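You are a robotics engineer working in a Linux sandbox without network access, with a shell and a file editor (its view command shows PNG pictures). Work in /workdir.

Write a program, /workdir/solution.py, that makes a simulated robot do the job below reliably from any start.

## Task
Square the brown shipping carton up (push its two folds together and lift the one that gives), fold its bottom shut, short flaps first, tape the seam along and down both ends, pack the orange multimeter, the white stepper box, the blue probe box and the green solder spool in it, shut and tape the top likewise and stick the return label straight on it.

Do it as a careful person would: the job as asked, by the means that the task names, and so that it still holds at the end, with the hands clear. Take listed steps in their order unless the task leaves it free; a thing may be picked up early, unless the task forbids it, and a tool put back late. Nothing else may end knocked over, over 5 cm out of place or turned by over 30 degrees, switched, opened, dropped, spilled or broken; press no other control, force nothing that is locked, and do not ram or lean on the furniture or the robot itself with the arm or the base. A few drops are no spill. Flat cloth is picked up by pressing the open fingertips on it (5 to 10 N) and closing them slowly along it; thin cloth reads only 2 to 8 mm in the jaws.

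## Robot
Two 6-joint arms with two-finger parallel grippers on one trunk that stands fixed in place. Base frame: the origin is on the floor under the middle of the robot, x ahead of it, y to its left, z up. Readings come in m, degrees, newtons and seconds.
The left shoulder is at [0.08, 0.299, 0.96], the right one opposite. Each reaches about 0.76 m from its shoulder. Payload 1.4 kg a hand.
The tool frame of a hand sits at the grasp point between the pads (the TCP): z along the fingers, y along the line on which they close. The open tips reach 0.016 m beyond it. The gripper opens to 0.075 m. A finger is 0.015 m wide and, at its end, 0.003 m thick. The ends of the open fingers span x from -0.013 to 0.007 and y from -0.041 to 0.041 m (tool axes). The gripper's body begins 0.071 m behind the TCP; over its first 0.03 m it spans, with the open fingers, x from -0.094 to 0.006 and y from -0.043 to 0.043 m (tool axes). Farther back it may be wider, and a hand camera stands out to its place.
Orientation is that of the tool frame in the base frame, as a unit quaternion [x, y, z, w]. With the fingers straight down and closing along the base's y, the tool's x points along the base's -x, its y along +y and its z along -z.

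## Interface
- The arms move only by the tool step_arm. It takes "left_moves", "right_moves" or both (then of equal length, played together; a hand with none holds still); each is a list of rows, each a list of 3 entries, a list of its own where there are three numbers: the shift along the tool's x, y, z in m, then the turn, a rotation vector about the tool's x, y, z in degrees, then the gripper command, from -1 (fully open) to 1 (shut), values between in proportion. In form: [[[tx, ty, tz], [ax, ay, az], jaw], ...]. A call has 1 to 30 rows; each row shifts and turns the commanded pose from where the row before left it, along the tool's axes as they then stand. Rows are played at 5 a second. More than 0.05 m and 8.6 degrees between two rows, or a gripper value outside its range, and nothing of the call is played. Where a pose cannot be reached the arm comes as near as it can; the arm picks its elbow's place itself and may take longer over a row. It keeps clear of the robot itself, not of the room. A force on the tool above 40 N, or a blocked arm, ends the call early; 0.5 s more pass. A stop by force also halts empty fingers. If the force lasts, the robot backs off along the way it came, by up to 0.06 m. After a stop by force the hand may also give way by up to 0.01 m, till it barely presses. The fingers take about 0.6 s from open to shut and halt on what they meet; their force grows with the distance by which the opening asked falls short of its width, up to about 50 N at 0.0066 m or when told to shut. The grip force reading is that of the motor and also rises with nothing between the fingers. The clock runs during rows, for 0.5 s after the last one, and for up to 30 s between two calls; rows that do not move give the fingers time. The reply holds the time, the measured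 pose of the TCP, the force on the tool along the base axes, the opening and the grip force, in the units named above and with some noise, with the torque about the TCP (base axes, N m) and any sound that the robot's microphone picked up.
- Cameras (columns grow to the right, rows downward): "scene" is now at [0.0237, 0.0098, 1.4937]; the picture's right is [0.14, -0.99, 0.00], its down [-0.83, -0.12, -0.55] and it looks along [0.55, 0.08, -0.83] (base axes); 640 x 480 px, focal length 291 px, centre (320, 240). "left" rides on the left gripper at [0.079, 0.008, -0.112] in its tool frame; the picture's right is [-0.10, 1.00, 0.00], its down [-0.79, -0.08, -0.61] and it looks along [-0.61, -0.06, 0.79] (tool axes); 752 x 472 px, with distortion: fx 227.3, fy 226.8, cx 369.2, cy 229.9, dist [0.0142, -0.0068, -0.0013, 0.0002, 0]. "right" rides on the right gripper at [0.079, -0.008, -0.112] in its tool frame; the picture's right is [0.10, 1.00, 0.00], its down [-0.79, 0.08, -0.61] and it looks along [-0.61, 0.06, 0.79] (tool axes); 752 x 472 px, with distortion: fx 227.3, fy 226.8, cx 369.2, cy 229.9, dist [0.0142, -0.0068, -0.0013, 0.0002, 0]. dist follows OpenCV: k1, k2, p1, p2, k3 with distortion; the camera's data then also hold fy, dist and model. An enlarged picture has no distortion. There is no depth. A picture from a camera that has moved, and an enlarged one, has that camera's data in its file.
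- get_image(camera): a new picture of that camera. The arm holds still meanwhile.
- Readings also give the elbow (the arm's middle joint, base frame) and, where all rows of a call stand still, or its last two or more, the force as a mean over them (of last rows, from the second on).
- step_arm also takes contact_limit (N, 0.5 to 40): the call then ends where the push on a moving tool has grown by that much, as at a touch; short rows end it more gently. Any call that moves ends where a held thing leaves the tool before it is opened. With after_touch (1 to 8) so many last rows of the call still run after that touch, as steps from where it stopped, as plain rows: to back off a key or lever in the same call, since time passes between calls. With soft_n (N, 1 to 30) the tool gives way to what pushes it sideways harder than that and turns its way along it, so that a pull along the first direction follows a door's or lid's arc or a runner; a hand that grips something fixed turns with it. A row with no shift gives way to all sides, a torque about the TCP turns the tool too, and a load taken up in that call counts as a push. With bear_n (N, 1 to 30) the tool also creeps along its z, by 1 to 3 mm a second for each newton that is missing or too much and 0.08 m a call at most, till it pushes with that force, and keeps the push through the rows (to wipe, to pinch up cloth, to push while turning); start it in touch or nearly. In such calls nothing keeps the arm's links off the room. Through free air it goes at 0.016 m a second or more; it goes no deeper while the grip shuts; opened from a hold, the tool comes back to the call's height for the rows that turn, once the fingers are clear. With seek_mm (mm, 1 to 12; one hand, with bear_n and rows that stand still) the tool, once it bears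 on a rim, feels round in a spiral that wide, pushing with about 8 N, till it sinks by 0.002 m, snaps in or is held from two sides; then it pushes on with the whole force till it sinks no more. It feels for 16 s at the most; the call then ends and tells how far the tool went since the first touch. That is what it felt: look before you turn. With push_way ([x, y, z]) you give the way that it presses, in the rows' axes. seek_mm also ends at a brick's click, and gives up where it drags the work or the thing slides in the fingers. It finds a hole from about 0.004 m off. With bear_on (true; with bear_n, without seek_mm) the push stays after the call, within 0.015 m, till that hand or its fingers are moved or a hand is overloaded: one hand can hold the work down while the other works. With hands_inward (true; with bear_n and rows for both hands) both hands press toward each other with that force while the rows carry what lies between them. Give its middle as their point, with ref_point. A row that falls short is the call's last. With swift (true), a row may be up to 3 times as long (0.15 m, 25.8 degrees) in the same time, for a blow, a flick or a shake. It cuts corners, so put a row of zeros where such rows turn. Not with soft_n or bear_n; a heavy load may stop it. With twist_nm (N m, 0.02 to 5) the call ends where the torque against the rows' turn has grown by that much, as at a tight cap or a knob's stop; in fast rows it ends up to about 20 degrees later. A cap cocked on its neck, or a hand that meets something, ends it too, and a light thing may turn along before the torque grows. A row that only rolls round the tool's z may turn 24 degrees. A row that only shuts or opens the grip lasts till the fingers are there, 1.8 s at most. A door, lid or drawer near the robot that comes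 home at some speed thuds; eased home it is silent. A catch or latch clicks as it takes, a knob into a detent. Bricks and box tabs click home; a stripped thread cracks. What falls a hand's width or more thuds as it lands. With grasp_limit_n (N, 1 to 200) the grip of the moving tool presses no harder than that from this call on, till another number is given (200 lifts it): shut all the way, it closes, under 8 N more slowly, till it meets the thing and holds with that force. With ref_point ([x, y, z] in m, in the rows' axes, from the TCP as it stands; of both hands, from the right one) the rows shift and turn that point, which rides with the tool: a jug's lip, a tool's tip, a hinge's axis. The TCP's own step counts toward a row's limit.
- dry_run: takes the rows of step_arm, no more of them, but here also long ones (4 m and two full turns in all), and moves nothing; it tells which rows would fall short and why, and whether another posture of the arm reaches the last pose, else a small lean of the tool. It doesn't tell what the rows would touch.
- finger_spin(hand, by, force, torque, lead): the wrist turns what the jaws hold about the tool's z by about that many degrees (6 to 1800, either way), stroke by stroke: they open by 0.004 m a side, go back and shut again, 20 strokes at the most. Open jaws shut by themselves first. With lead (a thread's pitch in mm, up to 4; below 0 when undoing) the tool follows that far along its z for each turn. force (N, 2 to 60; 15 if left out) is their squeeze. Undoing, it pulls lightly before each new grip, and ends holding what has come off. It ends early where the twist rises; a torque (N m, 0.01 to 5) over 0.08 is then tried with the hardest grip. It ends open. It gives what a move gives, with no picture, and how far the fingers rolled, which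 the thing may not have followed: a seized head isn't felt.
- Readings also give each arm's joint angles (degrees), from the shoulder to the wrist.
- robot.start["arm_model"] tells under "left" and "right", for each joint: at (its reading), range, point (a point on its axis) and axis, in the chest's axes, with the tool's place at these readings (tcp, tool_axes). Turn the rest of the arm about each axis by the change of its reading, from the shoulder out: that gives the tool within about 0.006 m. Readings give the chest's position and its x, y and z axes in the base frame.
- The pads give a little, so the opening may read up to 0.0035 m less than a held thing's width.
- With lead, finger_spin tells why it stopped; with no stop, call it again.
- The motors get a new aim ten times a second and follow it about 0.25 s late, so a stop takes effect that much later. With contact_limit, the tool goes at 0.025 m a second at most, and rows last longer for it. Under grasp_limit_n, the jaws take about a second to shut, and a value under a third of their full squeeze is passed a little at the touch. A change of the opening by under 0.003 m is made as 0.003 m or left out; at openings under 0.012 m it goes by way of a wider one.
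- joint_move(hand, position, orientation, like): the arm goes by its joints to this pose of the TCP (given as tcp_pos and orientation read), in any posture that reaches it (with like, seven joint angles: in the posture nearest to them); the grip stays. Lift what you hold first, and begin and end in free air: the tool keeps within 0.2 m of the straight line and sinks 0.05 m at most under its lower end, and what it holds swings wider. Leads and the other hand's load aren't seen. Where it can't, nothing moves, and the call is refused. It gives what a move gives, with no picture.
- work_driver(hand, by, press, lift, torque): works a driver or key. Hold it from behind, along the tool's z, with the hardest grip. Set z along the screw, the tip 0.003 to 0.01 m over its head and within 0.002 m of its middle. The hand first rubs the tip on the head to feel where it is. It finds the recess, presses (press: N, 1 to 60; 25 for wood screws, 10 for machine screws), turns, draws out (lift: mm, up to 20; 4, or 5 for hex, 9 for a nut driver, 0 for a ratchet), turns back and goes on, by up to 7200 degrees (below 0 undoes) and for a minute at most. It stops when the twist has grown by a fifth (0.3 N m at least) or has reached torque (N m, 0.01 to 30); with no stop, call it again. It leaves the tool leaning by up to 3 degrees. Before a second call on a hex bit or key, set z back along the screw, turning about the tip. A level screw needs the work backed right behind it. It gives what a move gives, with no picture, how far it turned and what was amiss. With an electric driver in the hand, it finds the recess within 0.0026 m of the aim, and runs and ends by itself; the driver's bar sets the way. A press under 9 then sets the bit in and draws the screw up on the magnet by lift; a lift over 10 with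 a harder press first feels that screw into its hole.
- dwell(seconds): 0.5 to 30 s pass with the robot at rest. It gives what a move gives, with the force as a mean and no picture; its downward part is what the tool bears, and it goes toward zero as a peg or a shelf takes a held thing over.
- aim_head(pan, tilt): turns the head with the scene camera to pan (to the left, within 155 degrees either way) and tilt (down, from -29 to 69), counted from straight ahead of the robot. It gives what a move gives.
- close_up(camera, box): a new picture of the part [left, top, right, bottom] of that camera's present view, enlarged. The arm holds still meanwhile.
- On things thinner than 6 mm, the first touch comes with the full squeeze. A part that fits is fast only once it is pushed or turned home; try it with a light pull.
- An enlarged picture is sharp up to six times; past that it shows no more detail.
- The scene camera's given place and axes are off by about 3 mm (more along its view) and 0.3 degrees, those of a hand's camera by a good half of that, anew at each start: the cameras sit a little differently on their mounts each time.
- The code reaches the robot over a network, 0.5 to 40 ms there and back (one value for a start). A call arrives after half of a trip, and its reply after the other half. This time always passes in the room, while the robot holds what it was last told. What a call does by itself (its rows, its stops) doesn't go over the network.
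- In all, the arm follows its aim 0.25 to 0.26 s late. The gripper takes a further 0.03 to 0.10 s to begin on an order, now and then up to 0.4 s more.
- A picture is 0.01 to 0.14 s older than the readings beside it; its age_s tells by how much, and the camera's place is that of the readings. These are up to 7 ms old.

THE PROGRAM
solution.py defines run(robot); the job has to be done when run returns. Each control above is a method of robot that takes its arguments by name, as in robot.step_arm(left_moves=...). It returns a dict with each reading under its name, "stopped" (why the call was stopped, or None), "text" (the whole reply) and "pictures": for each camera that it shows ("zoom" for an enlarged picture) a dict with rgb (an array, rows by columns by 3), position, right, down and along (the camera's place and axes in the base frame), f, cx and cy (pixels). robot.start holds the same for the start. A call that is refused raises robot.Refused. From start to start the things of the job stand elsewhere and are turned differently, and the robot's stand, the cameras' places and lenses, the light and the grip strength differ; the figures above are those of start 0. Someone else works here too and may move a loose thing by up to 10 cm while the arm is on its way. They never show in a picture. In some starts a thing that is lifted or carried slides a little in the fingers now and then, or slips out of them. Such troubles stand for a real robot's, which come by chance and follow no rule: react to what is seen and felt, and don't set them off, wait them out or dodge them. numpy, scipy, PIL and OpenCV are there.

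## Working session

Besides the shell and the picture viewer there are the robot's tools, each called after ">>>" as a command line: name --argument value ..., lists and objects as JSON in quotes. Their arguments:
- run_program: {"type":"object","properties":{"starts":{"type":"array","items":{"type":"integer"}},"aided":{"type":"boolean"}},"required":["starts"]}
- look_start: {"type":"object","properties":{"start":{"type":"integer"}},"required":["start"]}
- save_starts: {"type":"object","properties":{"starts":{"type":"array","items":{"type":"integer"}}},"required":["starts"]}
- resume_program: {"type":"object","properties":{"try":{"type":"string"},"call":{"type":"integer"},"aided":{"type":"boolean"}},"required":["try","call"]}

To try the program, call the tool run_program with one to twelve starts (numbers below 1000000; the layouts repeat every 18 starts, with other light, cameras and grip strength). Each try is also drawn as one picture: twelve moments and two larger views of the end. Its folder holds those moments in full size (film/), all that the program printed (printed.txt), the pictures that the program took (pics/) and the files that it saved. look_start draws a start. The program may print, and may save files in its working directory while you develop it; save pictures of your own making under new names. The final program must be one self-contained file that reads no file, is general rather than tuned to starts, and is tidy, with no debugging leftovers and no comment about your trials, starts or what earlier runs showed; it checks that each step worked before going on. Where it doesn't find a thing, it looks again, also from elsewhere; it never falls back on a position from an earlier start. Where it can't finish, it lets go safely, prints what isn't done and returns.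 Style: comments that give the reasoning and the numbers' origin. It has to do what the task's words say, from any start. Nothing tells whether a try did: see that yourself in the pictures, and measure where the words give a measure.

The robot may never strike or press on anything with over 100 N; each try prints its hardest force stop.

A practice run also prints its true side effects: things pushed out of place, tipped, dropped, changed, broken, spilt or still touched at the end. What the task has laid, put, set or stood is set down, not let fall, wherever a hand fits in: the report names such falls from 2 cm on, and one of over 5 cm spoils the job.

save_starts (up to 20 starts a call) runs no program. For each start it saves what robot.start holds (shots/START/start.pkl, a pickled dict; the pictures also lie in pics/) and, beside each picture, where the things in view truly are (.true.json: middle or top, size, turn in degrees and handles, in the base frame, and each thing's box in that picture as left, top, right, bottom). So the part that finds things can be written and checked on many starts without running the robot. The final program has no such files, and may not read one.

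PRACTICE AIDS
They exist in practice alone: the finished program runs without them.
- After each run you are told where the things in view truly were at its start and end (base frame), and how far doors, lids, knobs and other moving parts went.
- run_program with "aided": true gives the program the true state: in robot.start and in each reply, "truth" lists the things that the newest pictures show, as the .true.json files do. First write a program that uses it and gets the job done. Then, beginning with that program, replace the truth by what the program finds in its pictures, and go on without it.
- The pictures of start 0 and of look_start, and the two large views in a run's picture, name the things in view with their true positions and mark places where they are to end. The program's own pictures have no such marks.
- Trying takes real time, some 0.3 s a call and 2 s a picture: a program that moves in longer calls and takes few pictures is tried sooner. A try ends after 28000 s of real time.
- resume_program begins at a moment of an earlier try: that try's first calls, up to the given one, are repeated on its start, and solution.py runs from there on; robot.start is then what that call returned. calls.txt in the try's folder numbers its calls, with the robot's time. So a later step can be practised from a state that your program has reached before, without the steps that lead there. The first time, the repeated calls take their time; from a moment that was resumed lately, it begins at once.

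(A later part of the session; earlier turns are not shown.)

>>> run_program --starts '[18,19,20,21,22,23,24,25,26]' --aided true

```text
start 18: the program ran to its end; ended at 71 s after 77 calls; force stops 0; side effects: none; picture: runs/087_start18/film.png
truly, at the start (base frame, m): orange multimeter middle [0.372, 0.333, 0.755], turned 164.0 degrees; brown shipping carton inside top [0.447, 0.125, 0.818], turned -90.0 degrees; white stepper box middle [0.362, 0.445, 0.759], turned -40.0 degrees; blue probe box middle [0.495, 0.316, 0.752], turned -167.0 degrees; green solder spool middle [0.492, -0.36, 0.754], turned -75.0 degrees; return label middle [0.597, 0.36, 0.815], turned -90.0 degrees; brown shipping carton back bottom flap middle [0.403, -0.025, 0.751], turned to 0.0 degrees (shut 90.0, open 0.0); brown shipping carton front bottom flap middle [0.403, 0.125, 0.742], turned to 0.0 degrees (shut 90.0, open 0.0); brown shipping carton back wall middle [0.487, -0.025, 0.751], turned to 178.0 degrees (shut 90.0, open 0.0); brown shipping carton left bottom flap middle [0.407, 0.16, 0.748], turned to 0.0 degrees (shut 90.0, open 0.0); white sleeve middle [0.399, 0.586, 0.762], turned 90.0 degrees; white sleeve middle [0.399, 0.612, 0.762], turned 90.0 degrees; brown shipping carton left wall middle [0.487, 0.16, 0.748], turned to 2.0 degrees (shut 90.0, open 0.0); ball castor middle [0.444, 0.625, 0.765], turned -90.0 degrees; white sleeve middle [0.399, 0.638, 0.762], turned 90.0 degrees; label feeder middle [0.623, 0.36, 0.777], turned -90.0 degrees
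truly, at the end (base frame, m): brown shipping carton middle [0.487, 0.125, 0.742], turned -90.0 degrees; orange multimeter middle [0.372, 0.333, 0.755], turned 164.0 degrees; brown shipping carton inside top [0.447, 0.125, 0.818], turned -90.0 degrees; white stepper box middle [0.362, 0.445, 0.759], turned -40.0 degrees; blue probe box middle [0.495, 0.316, 0.752], turned -167.0 degrees; green solder spool middle [0.492, -0.36, 0.754], turned -75.0 degrees; return label middle [0.597, 0.36, 0.815], turned -90.0 degrees; white sleeve middle [0.399, 0.586, 0.762], turned 90.0 degrees; white sleeve middle [0.399, 0.612, 0.762], turned 90.0 degrees; white sleeve middle [0.399, 0.638, 0.762], turned 90.0 degrees; white sleeve middle [0.399, 0.664, 0.762], turned 90.0 degrees; ball castor middle [0.444, 0.625, 0.765], turned -90.0 degrees; digit tube middle [0.457, -0.565, 0.778], turned -104.0 degrees; digit tube middle [0.457, -0.519, 0.778], turned -82.0 degrees; digit tube middle [0.457, -0.611, 0.778], turned -65.0 degrees; red thumb nut middle [0.358, 0.734, 0.746], turned -90.0 degrees
truly, parts that move: brown shipping carton back bottom flap turns from 90 (shut) to 0 (open) degrees: 0 at the start, 0 to 0 on the way, 0 at the end; brown shipping carton front bottom flap turns from 90 (shut) to 0 (open) degrees: 0 at the start, 0 to 0 on the way, 0 at the end; brown shipping carton back wall turns from 90 (shut) to 0 (open) degrees: 178 at the start, 178 to 178 on the way, 178 at the end; brown shipping carton left bottom flap turns from 90 (shut) to 0 (open) degrees: 0 at the start, 0 to 0 on the way, 0 at the end; brown shipping carton left wall turns from 90 (shut) to 0 (open) degrees: 2 at the start, 2 to 2 on the way, 2 at the end; brown shipping carton back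 top flap turns from 90 (shut) to 0 (open) degrees: 0 at the start, 0 to 0 on the way, 0 at the end; brown shipping carton left top flap turns from 90 (shut) to 0 (open) degrees: 0 at the start, 0 to 0 on the way, 0 at the end; brown shipping carton front top flap turns from 90 (shut) to 0 (open) degrees: 0 at the start, 0 to 0 on the way, 0 at the end

start 19: the program ran to its end; ended at 70 s after 77 calls; force stops 0; side effects: none; picture: runs/087_start19/film.png
truly, at the start (base frame, m): brown shipping carton middle [0.403, 0.024, 0.742], turned -80.0 degrees; orange multimeter middle [0.353, 0.219, 0.755], turned 94.0 degrees; brown shipping carton inside top [0.364, 0.017, 0.818], turned -80.0 degrees; white stepper box middle [0.348, 0.369, 0.759], turned 26.0 degrees; blue probe box middle [0.476, 0.38, 0.752], turned -136.0 degrees; green solder spool middle [0.486, -0.5, 0.754], turned -4.0 degrees; return label middle [0.49, 0.26, 0.815], turned -101.0 degrees; white sleeve middle [0.349, 0.564, 0.762], turned 90.0 degrees; white sleeve middle [0.349, 0.538, 0.762], turned 90.0 degrees; white sleeve middle [0.349, 0.512, 0.762], turned 90.0 degrees; red thumb nut middle [0.308, 0.634, 0.746], turned -90.0 degrees; white sleeve middle [0.349, 0.486, 0.762], turned 90.0 degrees; ball castor middle [0.394, 0.525, 0.765], turned -90.0 degrees; brown shipping carton back bottom flap middle [0.347, -0.139, 0.751], turned to 0.0 degrees (shut 90.0, open 0.0); red thumb nut middle [0.359, 0.634, 0.746], turned -90.0 degrees; brown shipping carton front bottom flap middle [0.321, 0.009, 0.742], turned to 0.0 degrees (shut 90.0, open 0.0)
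truly, at the end (base frame, m): brown shipping carton middle [0.403, 0.024, 0.742], turned -80.0 degrees; orange multimeter middle [0.353, 0.219, 0.755], turned 94.0 degrees; brown shipping carton inside top [0.364, 0.017, 0.818], turned -80.0 degrees; white stepper box middle [0.348, 0.369, 0.759], turned 26.0 degrees; blue probe box middle [0.476, 0.38, 0.752], turned -136.0 degrees; green solder spool middle [0.486, -0.5, 0.754], turned -4.0 degrees; return label middle [0.49, 0.26, 0.815], turned -101.0 degrees; white sleeve middle [0.349, 0.564, 0.762], turned 90.0 degrees; white sleeve middle [0.349, 0.538, 0.762], turned 90.0 degrees; white sleeve middle [0.349, 0.512, 0.762], turned 90.0 degrees; white sleeve middle [0.349, 0.486, 0.762], turned 90.0 degrees; red thumb nut middle [0.308, 0.634, 0.746], turned -90.0 degrees; digit tube middle [0.407, -0.619, 0.778], turned -82.0 degrees; ball castor middle [0.394, 0.525, 0.765], turned -90.0 degrees; digit tube middle [0.407, -0.665, 0.778], turned -104.0 degrees; red thumb nut middle [0.359, 0.634, 0.746], turned -90.0 degrees
truly, parts that move: brown shipping carton back bottom flap turns from 90 (shut) to 0 (open) degrees: 0 at the start, 0 to 0 on the way, 0 at the end; brown shipping carton front bottom flap turns from 90 (shut) to 0 (open) degrees: 0 at the start, 0 to 0 on the way, 0 at the end; brown shipping carton left bottom flap turns from 90 (shut) to 0 (open) degrees: 0 at the start, 0 to 0 on the way, 0 at the end; brown shipping carton back wall turns from 90 (shut) to 0 (open) degrees: 178 at the start, 178 to 178 on the way, 178 at the end; brown shipping carton left wall turns from 90 (shut) to 0 (open) degrees: 2 at the start, 2 to 2 on the way, 2 at the end; brown shipping carton back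 top flap turns from 90 (shut) to 0 (open) degrees: 0 at the start, 0 to 0 on the way, 0 at the end; brown shipping carton front top flap turns from 90 (shut) to 0 (open) degrees: 0 at the start, 0 to 0 on the way, 0 at the end; brown shipping carton left top flap turns from 90 (shut) to 0 (open) degrees: 0 at the start, 0 to 0 on the way, 0 at the end

start 20: the program ran to its end; ended at 69 s after 77 calls; force stops 0; side effects: none; picture: runs/087_start20/film.png
truly, at the start (base frame, m): orange multimeter middle [0.402, 0.387, 0.755], turned -80.0 degrees; brown shipping carton inside top [0.447, 0.125, 0.818], turned -90.0 degrees; white stepper box middle [0.437, 0.481, 0.759], turned -81.0 degrees; blue probe box middle [0.517, 0.331, 0.752], turned -179.0 degrees; green solder spool middle [0.492, -0.36, 0.754], turned -75.0 degrees; return label middle [0.597, 0.36, 0.815], turned -90.0 degrees; brown shipping carton back bottom flap middle [0.403, -0.025, 0.751], turned to 0.0 degrees (shut 90.0, open 0.0); brown shipping carton right bottom flap middle [0.407, -0.06, 0.744], turned to -0.0 degrees (shut 90.0, open 0.0); brown shipping carton front bottom flap middle [0.403, 0.125, 0.742], turned to 0.0 degrees (shut 90.0, open 0.0); brown shipping carton left bottom flap middle [0.407, 0.16, 0.748], turned to 0.0 degrees (shut 90.0, open 0.0); white sleeve middle [0.399, 0.586, 0.762], turned 90.0 degrees; white sleeve middle [0.399, 0.612, 0.762], turned 90.0 degrees; brown shipping carton back wall middle [0.487, -0.025, 0.751], turned to 178.0 degrees (shut 90.0, open 0.0); white sleeve middle [0.399, 0.638, 0.762], turned 90.0 degrees; white sleeve middle [0.399, 0.664, 0.762], turned 90.0 degrees; ball castor middle [0.444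, 0.625, 0.765], turned -90.0 degrees
truly, at the end (base frame, m): brown shipping carton middle [0.487, 0.125, 0.742], turned -90.0 degrees; orange multimeter middle [0.402, 0.387, 0.755], turned -80.0 degrees; brown shipping carton inside top [0.447, 0.125, 0.818], turned -90.0 degrees; white stepper box middle [0.437, 0.481, 0.759], turned -81.0 degrees; blue probe box middle [0.517, 0.331, 0.752], turned -179.0 degrees; green solder spool middle [0.492, -0.36, 0.754], turned -75.0 degrees; return label middle [0.597, 0.36, 0.815], turned -90.0 degrees; white sleeve middle [0.399, 0.586, 0.762], turned 90.0 degrees; white sleeve middle [0.399, 0.612, 0.762], turned 90.0 degrees; white sleeve middle [0.399, 0.638, 0.762], turned 90.0 degrees; digit tube middle [0.457, -0.565, 0.778], turned -104.0 degrees; white sleeve middle [0.399, 0.664, 0.762], turned 90.0 degrees; digit tube middle [0.457, -0.519, 0.778], turned -82.0 degrees; digit tube middle [0.457, -0.611, 0.778], turned -65.0 degrees; ball castor middle [0.444, 0.625, 0.765], turned -90.0 degrees; red thumb nut middle [0.358, 0.734, 0.746], turned -90.0 degrees
truly, parts that move: brown shipping carton back bottom flap turns from 90 (shut) to 0 (open) degrees: 0 at the start, 0 to 0 on the way, 0 at the end; brown shipping carton right bottom flap turns from 90 (shut) to 0 (open) degrees: -0 at the start, -0 to -0 on the way, -0 at the end; brown shipping carton front bottom flap turns from 90 (shut) to 0 (open) degrees: 0 at the start, 0 to 0 on the way, 0 at the end; brown shipping carton left bottom flap turns from 90 (shut) to 0 (open) degrees: 0 at the start, 0 to 0 on the way, 0 at the end; brown shipping carton back wall turns from 90 (shut) to 0 (open) degrees: 178 at the start, 178 to 178 on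 the way, 178 at the end; brown shipping carton left wall turns from 90 (shut) to 0 (open) degrees: 2 at the start, 2 to 2 on the way, 2 at the end; brown shipping carton left top flap turns from 90 (shut) to 0 (open) degrees: 0 at the start, 0 to 0 on the way, 0 at the end; brown shipping carton front top flap turns from 90 (shut) to 0 (open) degrees: 0 at the start, 0 to 0 on the way, 0 at the end

start 21: the program ran to its end; ended at 68 s after 77 calls; force stops 0; side effects: none; picture: runs/087_start21/film.png
truly, at the start (base frame, m): brown shipping carton middle [0.488, -0.007, 0.742], turned -68.0 degrees; orange multimeter middle [0.455, 0.197, 0.755], turned -74.0 degrees; brown shipping carton inside top [0.451, -0.022, 0.818], turned -68.0 degrees; white stepper box middle [0.573, 0.225, 0.759], turned -19.0 degrees; blue probe box middle [0.497, 0.356, 0.752], turned -65.0 degrees; green solder spool middle [0.5, -0.49, 0.754], turned 175.0 degrees; return label middle [0.692, 0.257, 0.815], turned -61.0 degrees; white sleeve middle [0.449, 0.486, 0.762], turned 90.0 degrees; white sleeve middle [0.449, 0.512, 0.762], turned 90.0 degrees; white sleeve middle [0.449, 0.538, 0.762], turned 90.0 degrees; white sleeve middle [0.449, 0.564, 0.762], turned 90.0 degrees; red thumb nut middle [0.408, 0.634, 0.746], turned -90.0 degrees; ball castor middle [0.494, 0.525, 0.765], turned -90.0 degrees; red thumb nut middle [0.459, 0.634, 0.746], turned -90.0 degrees; red thumb nut middle [0.408, 0.69, 0.746], turned -90.0 degrees; blue tape gun middle [0.544, -0.362, 0.769], turned 8.0 degrees
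truly, at the end (base frame, m): brown shipping carton middle [0.488, -0.007, 0.742], turned -68.0 degrees; orange multimeter middle [0.455, 0.197, 0.755], turned -74.0 degrees; brown shipping carton inside top [0.451, -0.022, 0.818], turned -68.0 degrees; white stepper box middle [0.573, 0.225, 0.759], turned -19.0 degrees; blue probe box middle [0.497, 0.356, 0.752], turned -65.0 degrees; green solder spool middle [0.5, -0.49, 0.754], turned 175.0 degrees; return label middle [0.692, 0.257, 0.815], turned -61.0 degrees; red thumb nut middle [0.408, 0.634, 0.746], turned -90.0 degrees; white sleeve middle [0.449, 0.564, 0.762], turned 90.0 degrees; white sleeve middle [0.449, 0.538, 0.762], turned 90.0 degrees; white sleeve middle [0.449, 0.512, 0.762], turned 90.0 degrees; white sleeve middle [0.449, 0.486, 0.762], turned 90.0 degrees; red thumb nut middle [0.408, 0.69, 0.746], turned -90.0 degrees; red thumb nut middle [0.459, 0.634, 0.746], turned -90.0 degrees; ball castor middle [0.494, 0.525, 0.765], turned -90.0 degrees; digit tube middle [0.507, -0.619, 0.778], turned -82.0 degrees
truly, parts that move: brown shipping carton right bottom flap turns from 90 (shut) to 0 (open) degrees: -0 at the start, -0 to -0 on the way, -0 at the end; brown shipping carton back bottom flap turns from 90 (shut) to 0 (open) degrees: 0 at the start, 0 to 0 on the way, 0 at the end; brown shipping carton left wall turns from 90 (shut) to 0 (open) degrees: 2 at the start, 2 to 2 on the way, 2 at the end; brown shipping carton left top flap turns from 90 (shut) to 0 (open) degrees: 0 at the start, 0 to 0 on the way, 0 at the end; brown shipping carton left bottom flap turns from 90 (shut) to 0 (open) degrees: 0 at the start, 0 to 0 on the way, 0 at the end; brown shipping carton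 front top flap turns from 90 (shut) to 0 (open) degrees: 0 at the start, 0 to 0 on the way, 0 at the end; brown shipping carton front bottom flap turns from 90 (shut) to 0 (open) degrees: 0 at the start, 0 to 0 on the way, 0 at the end; brown shipping carton back wall turns from 90 (shut) to 0 (open) degrees: 178 at the start, 178 to 178 on the way, 178 at the end

start 22: the program ran to its end; ended at 71 s after 77 calls; force stops 0; side effects: none; picture: runs/087_start22/film.png
truly, at the start (base frame, m): brown shipping carton middle [0.468, 0.128, 0.742], turned -78.0 degrees; orange multimeter middle [0.406, 0.39, 0.755], turned 167.0 degrees; brown shipping carton inside top [0.43, 0.12, 0.818], turned -78.0 degrees; white stepper box middle [0.376, 0.506, 0.759], turned -147.0 degrees; blue probe box middle [0.531, 0.438, 0.752], turned -86.0 degrees; green solder spool middle [0.371, -0.354, 0.754], turned -171.0 degrees; return label middle [0.637, 0.428, 0.815], turned -111.0 degrees; brown shipping carton back bottom flap middle [0.417, -0.036, 0.751], turned to 0.0 degrees (shut 90.0, open 0.0); brown shipping carton front bottom flap middle [0.386, 0.111, 0.742], turned to 0.0 degrees (shut 90.0, open 0.0); brown shipping carton left bottom flap middle [0.383, 0.146, 0.748], turned to 0.0 degrees (shut 90.0, open 0.0); brown shipping carton back wall middle [0.499, -0.018, 0.751], turned to 178.0 degrees (shut 90.0, open 0.0); brown shipping carton left wall middle [0.461, 0.163, 0.748], turned to 2.0 degrees (shut 90.0, open 0.0); white sleeve middle [0.399, 0.636, 0.762], turned 90.0 degrees; white sleeve middle [0.399, 0.662, 0.762], turned 90.0 degrees; white sleeve middle [0.399, 0.688, 0.762], turned 90.0 degrees; white sleeve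 middle [0.399, 0.714, 0.762], turned 90.0 degrees
truly, at the end (base frame, m): brown shipping carton middle [0.468, 0.128, 0.742], turned -78.0 degrees; orange multimeter middle [0.406, 0.39, 0.755], turned 167.0 degrees; brown shipping carton inside top [0.43, 0.12, 0.818], turned -78.0 degrees; white stepper box middle [0.376, 0.506, 0.759], turned -147.0 degrees; blue probe box middle [0.531, 0.438, 0.752], turned -86.0 degrees; green solder spool middle [0.371, -0.354, 0.754], turned -171.0 degrees; return label middle [0.637, 0.428, 0.815], turned -111.0 degrees; white sleeve middle [0.399, 0.636, 0.762], turned 90.0 degrees; white sleeve middle [0.399, 0.662, 0.762], turned 90.0 degrees; digit tube middle [0.457, -0.561, 0.778], turned -65.0 degrees; digit tube middle [0.457, -0.515, 0.778], turned -104.0 degrees; white sleeve middle [0.399, 0.688, 0.762], turned 90.0 degrees; digit tube middle [0.457, -0.469, 0.778], turned -82.0 degrees; white sleeve middle [0.399, 0.714, 0.762], turned 90.0 degrees; ball castor middle [0.444, 0.675, 0.765], turned -90.0 degrees; digit tube middle [0.509, -0.561, 0.778], turned -118.0 degrees
truly, parts that move: brown shipping carton back bottom flap turns from 90 (shut) to 0 (open) degrees: 0 at the start, 0 to 0 on the way, 0 at the end; brown shipping carton front bottom flap turns from 90 (shut) to 0 (open) degrees: 0 at the start, 0 to 0 on the way, 0 at the end; brown shipping carton left bottom flap turns from 90 (shut) to 0 (open) degrees: 0 at the start, 0 to 0 on the way, 0 at the end; brown shipping carton back wall turns from 90 (shut) to 0 (open) degrees: 178 at the start, 178 to 178 on the way, 178 at the end; brown shipping carton left wall turns from 90 (shut) to 0 (open) degrees: 2 at the start, 2 to 2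 on the way, 2 at the end; brown shipping carton back top flap turns from 90 (shut) to 0 (open) degrees: 0 at the start, 0 to 0 on the way, 0 at the end; brown shipping carton left top flap turns from 90 (shut) to 0 (open) degrees: 0 at the start, 0 to 0 on the way, 0 at the end; brown shipping carton front top flap turns from 90 (shut) to 0 (open) degrees: 0 at the start, 0 to 0 on the way, 0 at the end

start 23: the program ran to its end; ended at 68 s after 77 calls; force stops 0; side effects: none; picture: runs/087_start23/film.png
truly, at the start (base frame, m): brown shipping carton middle [0.34, 0.013, 0.742], turned -86.0 degrees; orange multimeter middle [0.475, 0.227, 0.755], turned -163.0 degrees; brown shipping carton inside top [0.301, 0.01, 0.818], turned -86.0 degrees; white stepper box middle [0.349, 0.25, 0.759], turned -44.0 degrees; blue probe box middle [0.374, 0.361, 0.752], turned 50.0 degrees; green solder spool middle [0.411, -0.458, 0.754], turned -84.0 degrees; return label middle [0.584, 0.27, 0.815], turned -96.0 degrees; brown shipping carton back wall middle [0.351, -0.137, 0.751], turned to 178.0 degrees (shut 90.0, open 0.0); brown shipping carton back bottom flap middle [0.267, -0.143, 0.751], turned to 0.0 degrees (shut 90.0, open 0.0); brown shipping carton back top flap middle [0.434, -0.131, 0.751], turned to 0.0 degrees (shut 90.0, open 0.0); brown shipping carton front bottom flap middle [0.256, 0.007, 0.742], turned to 0.0 degrees (shut 90.0, open 0.0); brown shipping carton left wall middle [0.338, 0.048, 0.748], turned to 2.0 degrees (shut 90.0, open 0.0); brown shipping carton left bottom flap middle [0.258, 0.042, 0.748], turned to 0.0 degrees (shut 90.0, open 0.0); brown shipping carton front top flap middle [0.424,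 0.018, 0.742], turned to 0.0 degrees (shut 90.0, open 0.0); brown shipping carton left top flap middle [0.417, 0.053, 0.748], turned to 0.0 degrees (shut 90.0, open 0.0); white sleeve middle [0.349, 0.486, 0.762], turned 90.0 degrees
truly, at the end (base frame, m): brown shipping carton middle [0.34, 0.013, 0.742], turned -86.0 degrees; orange multimeter middle [0.475, 0.227, 0.755], turned -163.0 degrees; brown shipping carton inside top [0.301, 0.01, 0.818], turned -86.0 degrees; white stepper box middle [0.349, 0.25, 0.759], turned -44.0 degrees; blue probe box middle [0.374, 0.361, 0.752], turned 50.0 degrees; green solder spool middle [0.411, -0.458, 0.754], turned -84.0 degrees; return label middle [0.584, 0.27, 0.815], turned -96.0 degrees; white sleeve middle [0.349, 0.564, 0.762], turned 90.0 degrees; white sleeve middle [0.349, 0.538, 0.762], turned 90.0 degrees; white sleeve middle [0.349, 0.512, 0.762], turned 90.0 degrees; white sleeve middle [0.349, 0.486, 0.762], turned 90.0 degrees; red thumb nut middle [0.308, 0.634, 0.746], turned -90.0 degrees; ball castor middle [0.394, 0.525, 0.765], turned -90.0 degrees; digit tube middle [0.407, -0.619, 0.778], turned -82.0 degrees; red thumb nut middle [0.359, 0.634, 0.746], turned -90.0 degrees; red thumb nut middle [0.308, 0.69, 0.746], turned -90.0 degrees
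truly, parts that move: brown shipping carton back wall turns from 90 (shut) to 0 (open) degrees: 178 at the start, 178 to 178 on the way, 178 at the end; brown shipping carton back bottom flap turns from 90 (shut) to 0 (open) degrees: 0 at the start, 0 to 0 on the way, 0 at the end; brown shipping carton back top flap turns from 90 (shut) to 0 (open) degrees: 0 at the start, 0 to 0 on the way, 0 at the end; brown shipping carton front bottom flap turns from 90 (shut) to 0 (open) degrees: 0 at the start, 0 to 0 on the way, 0 at the end; brown shipping carton left wall turns from 90 (shut) to 0 (open) degrees: 2 at the start, 2 to 2 on the way, 2 at the end; brown shipping carton left bottom flap turns from 90 (shut) to 0 (open) degrees: 0 at the start, 0 to 0 on the way, 0 at the end; brown shipping carton front top flap turns from 90 (shut) to 0 (open) degrees: 0 at the start, 0 to 0 on the way, 0 at the end; brown shipping carton left top flap turns from 90 (shut) to 0 (open) degrees: 0 at the start, 0 to 0 on the way, 0 at the end

start 24: the program ran to its end; ended at 68 s after 77 calls; force stops 0; side effects: none; picture: runs/087_start24/film.png
truly, at the start (base frame, m): brown shipping carton middle [0.487, 0.075, 0.742], turned -90.0 degrees; orange multimeter middle [0.468, 0.266, 0.755], turned 180.0 degrees; brown shipping carton inside top [0.447, 0.075, 0.818], turned -90.0 degrees; white stepper box middle [0.345, 0.412, 0.759], turned -2.0 degrees; blue probe box middle [0.33, 0.307, 0.752], turned -10.0 degrees; green solder spool middle [0.534, -0.452, 0.754], turned 135.0 degrees; return label middle [0.597, 0.31, 0.815], turned -90.0 degrees; brown shipping carton left bottom flap middle [0.407, 0.11, 0.748], turned to 0.0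 degrees (shut 90.0, open 0.0); brown shipping carton back bottom flap middle [0.403, -0.075, 0.751], turned to 0.0 degrees (shut 90.0, open 0.0); brown shipping carton front bottom flap middle [0.403, 0.075, 0.742], turned to 0.0 degrees (shut 90.0, open 0.0); brown shipping carton left wall middle [0.487, 0.11, 0.748], turned to 2.0 degrees (shut 90.0, open 0.0); brown shipping carton back wall middle [0.487, -0.075, 0.751], turned to 178.0 degrees (shut 90.0, open 0.0); brown shipping carton left top flap middle [0.567, 0.11, 0.748], turned to 0.0 degrees (shut 90.0, open 0.0); brown shipping carton front top flap middle [0.571, 0.075, 0.742], turned to 0.0 degrees (shut 90.0, open 0.0); label feeder middle [0.623, 0.31, 0.777], turned -90.0 degrees; brown shipping carton back top flap middle [0.571, -0.075, 0.751], turned to 0.0 degrees (shut 90.0, open 0.0)
truly, at the end (base frame, m): brown shipping carton middle [0.487, 0.075, 0.742], turned -90.0 degrees; orange multimeter middle [0.468, 0.266, 0.755], turned 180.0 degrees; brown shipping carton inside top [0.447, 0.075, 0.818], turned -90.0 degrees; white stepper box middle [0.345, 0.412, 0.759], turned -2.0 degrees; blue probe box middle [0.33, 0.307, 0.752], turned -10.0 degrees; green solder spool middle [0.534, -0.452, 0.754], turned 135.0 degrees; return label middle [0.597, 0.31, 0.815], turned -90.0 degrees; white sleeve middle [0.399, 0.562, 0.762], turned 90.0 degrees; white sleeve middle [0.399, 0.588, 0.762], turned 90.0 degrees; white sleeve middle [0.399, 0.536, 0.762], turned 90.0 degrees; white sleeve middle [0.399, 0.614, 0.762], turned 90.0 degrees; red thumb nut middle [0.358, 0.684, 0.746], turned -90.0 degrees; ball castor middle [0.444, 0.575, 0.765], turned -90.0 degrees; digit tube middle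 [0.457, -0.569, 0.778], turned -82.0 degrees; digit tube middle [0.457, -0.615, 0.778], turned -104.0 degrees; digit tube middle [0.457, -0.661, 0.778], turned -65.0 degrees
truly, parts that move: brown shipping carton left bottom flap turns from 90 (shut) to 0 (open) degrees: 0 at the start, 0 to 0 on the way, 0 at the end; brown shipping carton back bottom flap turns from 90 (shut) to 0 (open) degrees: 0 at the start, 0 to 0 on the way, 0 at the end; brown shipping carton front bottom flap turns from 90 (shut) to 0 (open) degrees: 0 at the start, 0 to 0 on the way, 0 at the end; brown shipping carton left wall turns from 90 (shut) to 0 (open) degrees: 2 at the start, 2 to 2 on the way, 2 at the end; brown shipping carton back wall turns from 90 (shut) to 0 (open) degrees: 178 at the start, 178 to 178 on the way, 178 at the end; brown shipping carton left top flap turns from 90 (shut) to 0 (open) degrees: 0 at the start, 0 to 0 on the way, 0 at the end; brown shipping carton front top flap turns from 90 (shut) to 0 (open) degrees: 0 at the start, 0 to 0 on the way, 0 at the end; brown shipping carton back top flap turns from 90 (shut) to 0 (open) degrees: 0 at the start, 0 to 0 on the way, 0 at the end

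start 25: the program ran to its end; ended at 69 s after 77 calls; force stops 0; side effects: none; picture: runs/087_start25/film.png
truly, at the start (base frame, m): brown shipping carton middle [0.437, 0.075, 0.742], turned -90.0 degrees; orange multimeter middle [0.376, 0.244, 0.755], turned 78.0 degrees; brown shipping carton inside top [0.397, 0.075, 0.818], turned -90.0 degrees; white stepper box middle [0.372, 0.457, 0.759], turned 54.0 degrees; blue probe box middle [0.339, 0.369, 0.752], turned 60.0 degrees; green solder spool middle [0.449, -0.453, 0.754], turned -12.0 degrees; return label middle [0.547, 0.31, 0.815], turned -90.0 degrees; brown shipping carton back bottom flap middle [0.353, -0.075, 0.751], turned to 0.0 degrees (shut 90.0, open 0.0); white sleeve middle [0.349, 0.536, 0.762], turned 90.0 degrees; label feeder middle [0.573, 0.31, 0.777], turned -90.0 degrees; brown shipping carton front bottom flap middle [0.353, 0.075, 0.742], turned to 0.0 degrees (shut 90.0, open 0.0); brown shipping carton back wall middle [0.437, -0.075, 0.751], turned to 178.0 degrees (shut 90.0, open 0.0); brown shipping carton left bottom flap middle [0.357, 0.11, 0.748], turned to 0.0 degrees (shut 90.0, open 0.0); white sleeve middle [0.349, 0.562, 0.762], turned 90.0 degrees; brown shipping carton left wall middle [0.437, 0.11, 0.748], turned to 2.0 degrees (shut 90.0, open 0.0); ball castor middle [0.394, 0.575, 0.765], turned -90.0 degrees
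truly, at the end (base frame, m): brown shipping carton middle [0.437, 0.075, 0.742], turned -90.0 degrees; orange multimeter middle [0.376, 0.244, 0.755], turned 78.0 degrees; brown shipping carton inside top [0.397, 0.075, 0.818], turned -90.0 degrees; white stepper box middle [0.372, 0.457, 0.759], turned 54.0 degrees; blue probe box middle [0.339, 0.369, 0.752], turned 60.0 degrees; green solder spool middle [0.449, -0.453, 0.754], turned -12.0 degrees; return label middle [0.547, 0.31, 0.815], turned -90.0 degrees; white sleeve middle [0.349, 0.562, 0.762], turned 90.0 degrees; white sleeve middle [0.349, 0.588, 0.762], turned 90.0 degrees; digit tube middle [0.407, -0.569, 0.778], turned -82.0 degrees; white sleeve middle [0.349, 0.536, 0.762], turned 90.0 degrees; white sleeve middle [0.349, 0.614, 0.762], turned 90.0 degrees; digit tube middle [0.407, -0.615, 0.778], turned -104.0 degrees; ball castor middle [0.394, 0.575, 0.765], turned -90.0 degrees; digit tube middle [0.407, -0.661, 0.778], turned -65.0 degrees; red thumb nut middle [0.308, 0.684, 0.746], turned -90.0 degrees
truly, parts that move: brown shipping carton back bottom flap turns from 90 (shut) to 0 (open) degrees: 0 at the start, 0 to 0 on the way, 0 at the end; brown shipping carton front bottom flap turns from 90 (shut) to 0 (open) degrees: 0 at the start, 0 to 0 on the way, 0 at the end; brown shipping carton back wall turns from 90 (shut) to 0 (open) degrees: 178 at the start, 178 to 178 on the way, 178 at the end; brown shipping carton left bottom flap turns from 90 (shut) to 0 (open) degrees: 0 at the start, 0 to 0 on the way, 0 at the end; brown shipping carton left wall turns from 90 (shut) to 0 (open) degrees: 2 at the start, 2 to 2 on the way, 2 at the end; brown shipping carton left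 top flap turns from 90 (shut) to 0 (open) degrees: 0 at the start, 0 to 0 on the way, 0 at the end; brown shipping carton front top flap turns from 90 (shut) to 0 (open) degrees: 0 at the start, 0 to 0 on the way, 0 at the end; brown shipping carton back top flap turns from 90 (shut) to 0 (open) degrees: 0 at the start, 0 to 0 on the way, 0 at the end

start 26: the program ran to its end; ended at 70 s after 77 calls; force stops 0; side effects: none; picture: runs/087_start26/film.png
truly, at the start (base frame, m): brown shipping carton middle [0.397, 0.103, 0.742], turned -91.0 degrees; orange multimeter middle [0.434, 0.44, 0.755], turned 166.0 degrees; brown shipping carton inside top [0.357, 0.103, 0.818], turned -91.0 degrees; white stepper box middle [0.338, 0.399, 0.759], turned -118.0 degrees; blue probe box middle [0.316, 0.287, 0.752], turned 146.0 degrees; green solder spool middle [0.39, -0.402, 0.754], turned -159.0 degrees; return label middle [0.546, 0.382, 0.815], turned -109.0 degrees; digit tube middle [0.407, -0.519, 0.778], turned -82.0 degrees; digit tube middle [0.459, -0.519, 0.778], turned -95.0 degrees; digit tube middle [0.407, -0.565, 0.778], turned -104.0 degrees; blue tape gun middle [0.452, -0.249, 0.769], turned -5.0 degrees; white sleeve middle [0.349, 0.586, 0.762], turned 90.0 degrees; white sleeve middle [0.349, 0.612, 0.762], turned 90.0 degrees; white sleeve middle [0.349, 0.638, 0.762], turned 90.0 degrees; digit tube middle [0.459, -0.565, 0.778], turned -78.0 degrees; tube rack middle [0.433, -0.565, 0.748], turned -90.0 degrees
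truly, at the end (base frame, m): brown shipping carton middle [0.397, 0.103, 0.742], turned -91.0 degrees; orange multimeter middle [0.434, 0.44, 0.755], turned 166.0 degrees; brown shipping carton inside top [0.357, 0.103, 0.818], turned -91.0 degrees; white stepper box middle [0.338, 0.399, 0.759], turned -118.0 degrees; blue probe box middle [0.316, 0.287, 0.752], turned 146.0 degrees; green solder spool middle [0.39, -0.402, 0.754], turned -159.0 degrees; return label middle [0.546, 0.382, 0.815], turned -109.0 degrees; white sleeve middle [0.349, 0.586, 0.762], turned 90.0 degrees; digit tube middle [0.407, -0.565, 0.778], turned -104.0 degrees; white sleeve middle [0.349, 0.612, 0.762], turned 90.0 degrees; digit tube middle [0.407, -0.519, 0.778], turned -82.0 degrees; digit tube middle [0.407, -0.611, 0.778], turned -65.0 degrees; white sleeve middle [0.349, 0.638, 0.762], turned 90.0 degrees; white sleeve middle [0.349, 0.664, 0.762], turned 90.0 degrees; ball castor middle [0.394, 0.625, 0.765], turned -90.0 degrees; digit tube middle [0.459, -0.565, 0.778], turned -78.0 degrees
truly, parts that move: brown shipping carton left bottom flap turns from 90 (shut) to 0 (open) degrees: 0 at the start, 0 to 0 on the way, 0 at the end; brown shipping carton left wall turns from 90 (shut) to 0 (open) degrees: 2 at the start, 2 to 2 on the way, 2 at the end; brown shipping carton left top flap turns from 90 (shut) to 0 (open) degrees: 0 at the start, 0 to 0 on the way, 0 at the end; brown shipping carton front top flap turns from 90 (shut) to 0 (open) degrees: 0 at the start, 0 to 0 on the way, 0 at the end; brown shipping carton front bottom flap turns from 90 (shut) to 0 (open) degrees: 0 at the start, 0 to 0 on the way, 0 at the end; brown shipping carton back top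 flap turns from 90 (shut) to 0 (open) degrees: 0 at the start, 0 to 0 on the way, 0 at the end; brown shipping carton back wall turns from 90 (shut) to 0 (open) degrees: 178 at the start, 178 to 178 on the way, 178 at the end; brown shipping carton back bottom flap turns from 90 (shut) to 0 (open) degrees: 0 at the start, 0 to 0 on the way, 0 at the end
```

```bash
cd /workdir; for d in runs/087_*; do head -1 $d/log.txt; done
```

```text
(np.float64(0.28313288028075967), 7295)
(np.float64(0.2526366071192764), 6786)
(np.float64(0.2667836917987254), 6138)
(np.float64(0.22865572752979269), 7278)
(np.float64(0.254190984786155), 6615)
(np.float64(0.2588725010436215), 8916)
(np.float64(0.2377522394900892), 7951)
(np.float64(0.2928210572082884), 8441)
(np.float64(0.2810918068632916), 6608)
```

```bash
cd /workdir; cut -c1-150 runs/028_start0/log.txt | grep -v truth | head -24; echo; cut -c1-130 runs/078_start0/log.txt | grep -v "^ [0-9]\|true" | head -24; grep -h STOPPED runs/*/log.txt | cut -d' ' -f7- | sed 's/[0-9.]\+/N/g' | sort | uniq -c | cut -c1-200
```

```text
  STOPPED call 80 step_arm stopped in row 4 (right hand): the force on the tool passed its limit at 40 N (the readings are from after the stop); the c
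yl 0.2265 [ 0.4807 -0.1273  0.7621]
12 86 l [0.476  0.2273 0.7381] r [ 0.4823 -0.1241  0.7769] 12.6 [0.487, 0.123, 0.742] -89.0 0
20 88 l [0.4759 0.2282 0.7378] r [ 0.4832 -0.1184  0.7982] 21.3 [0.487, 0.123, 0.742] -89.0 0
30 90 l [0.4765 0.2295 0.7379] r [ 0.4845 -0.1065  0.8248] 33.1 [0.487, 0.123, 0.742] -89.0 0
45 92 l [0.4764 0.23   0.7378] r [ 0.4853 -0.08    0.8565] 49.6 [0.488, 0.122, 0.742] -89.0 0
60 94 l [0.4766 0.2302 0.7377] r [ 0.4827 -0.051   0.876 ] 63.6 [0.487, 0.122, 0.742] -89.0 0
75 96 l [0.4766 0.2304 0.7376] r [ 0.4807 -0.0179  0.8879] 77.4 [0.486, 0.121, 0.743] -90.0 0
90 98 l [0.4762 0.2304 0.7374] r [0.4806 0.0194 0.8924] 92.3 [0.486, 0.121, 0.743] -90.0 1
CHECKPOINT sq90 call 99 t 83.2
90 101 l [0.4759 0.2305 0.7385] r [0.4807 0.0193 0.8927] 92.3 [0.486, 0.121, 0.743] -89.0 1
90 103 l [0.476  0.2312 0.7454] r [0.4804 0.0197 0.8923] 93.7 [0.485, 0.121, 0.746] -89.0 2
90 105 l [0.4766 0.114  0.7493] r [ 0.4853 -0.0952  0.8926] 96.7 [0.488, 0.003, 0.749] -88.0 4
92 108 l [0.4768 0.1148 0.7483] r [ 0.4849 -0.0935  0.8908] 96.9 [0.488, 0.003, 0.748] -89.0 3
105 112 l [0.4842 0.2208 0.874 ] r [ 0.4796 -0.0527  0.8828] 109.8 [0.488, 0.004, 0.742] -89.0 0
120 114 l [0.4846 0.2208 0.8747] r [ 0.4745 -0.0138  0.8627] 127.0 [0.488, 0.004, 0.742] -89.0 0
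135 116 l [0.4847 0.2209 0.875 ] r [0.4805 0.0091 0.8486] 135.0 [0.491, 0.009, 0.742] -89.0 0
145 118 l [0.4847 0.2213 0.875 ] r [0.4942 0.0326 0.848 ] 135.0 [0.504, 0.032, 0.742] -88.0 0
130 121 l [0.485  0.2212 0.8755] r [0.4855 0.0069 0.8628] 127.9 [0.501, 0.023, 0.742] -89.0 0
115 123 l [0.4851 0.2212 0.8756] r [ 0.4889 -0.0298  0.8829] 111.8 [0.501, 0.023, 0.742] -89.0 0
100 125 l [0.4855 0.2212 0.8763] r [ 0.4876 -0.07    0.8921] 96.3 [0.501, 0.023, 0.742] -89.0 0
85 127 l [0.4856 0.2211 0.8765] r [ 0.4854 -0.1105  0.8911] 84.3 [0.501, 0.023, 0.742] -89.0 0
70 129 l [0.4857 0.2212 0.8766] r [ 0.4842 -0.148   0.8833] 84.3 [0.501, 0.023, 0.742] -89.0 0
CHECKPOINT sq call 132 t 107.4

   seen [0.4425 0.0031] 0.4 {'skew': 3} 0.92
   seen [0.442  0.0033] -0.1 {'skew': 4} 0.94
left margins [52, 55, 55]
30 [683] l: p[0.4956 0.0923 0.9057] miss[ 1.4 -8.8  7. ] F[-7.4  7.9  1. ] w0.0
60 [685] l: p[0.4969 0.0637 0.8818] miss[  0.8 -11.1   3.1] F[-0.8  3.   5.7] w0.0
122 [687] l: p[0.4995 0.0614 0.8304] miss[  3.3 -11.9  15.6] F[-3.2 -3.4 13.5] w0.0
   seen [0.4398 0.0037] -1.5 {'skew': 3} 0.91
   seen [ 0.4265 -0.0399] 10.2 {'skew': 4} 0.79
right margins [37, 41, 41]
30 [715] r: p[ 0.4908 -0.1212  0.9003] miss[ 0.8 -1.3  1.5] F[ 5.9 -4.9  1.7] w0.0
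60 [717] r: p[ 0.4848 -0.0948  0.8761] miss[ 1.2 -0.4 -2.6] F[ 2.9 -4.1  5.2] w0.0
122 [719] r: p[ 0.4772 -0.0988  0.807 ] miss[-5.9 -5.9 -7.8] F[-0.1  3.3  5.4] w0.0
CHECKPOINT short call 722 t 958.1
   seen [ 0.4316 -0.0397] 10.9 {'skew': 3} 0.79
bridge margin 8.3267 8.3267
bridged [728] l: p[0.4891 0.0727 0.8744] miss[ 1.   0.7 -0.9] F[-1.1 -0.7 -3.8] w0.0027 r: p[0.3966 0.0096 0.8414] miss[ 1.3  3.5 
30 [732] l: p[0.4666 0.0701 0.8662] miss[-0.6  1.3 -3.3] F[8.4 0.3 1.8] w0.0027 r: p[0.3954 0.0096 0.8386] miss[ 0.1  3.5 -3.5] F[
50 [734] l: p[0.4545 0.0682 0.8553] miss[-1.6  1.5 -4.7] F[ 0.4  2.3 11.6] w0.0025 r: p[0.3945 0.0101 0.8377] miss[-0.8  4.  -4.4]
trapped 738 ([0.504, -0.024, 0.788], -79.0, 90) ftf=50 rtf=85 ltf=89 fbf=90 kw=93 lw=87 rbf=90 kbf=90 lbf=90
CHECKPOINT trapped call 739 t 973.9
     12 stopped in row N (left hand): the force on the tool passed its limit at N N (the readings are from after the stop); the commanded pose is now the measured one
      1 stopped in row N (left hand): the held thing left the tool; the commanded pose is now the measured one
      4 stopped in row N (right hand): the arm was blocked (forearm on something outside); the commanded pose is now the measured one
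      3 stopped in row N (right hand): the arm was blocked; the commanded pose is now the measured one
      4 stopped in row N (right hand): the force on the tool passed its limit at N N (the readings are from after the stop); the commanded pose is now the measured one
```

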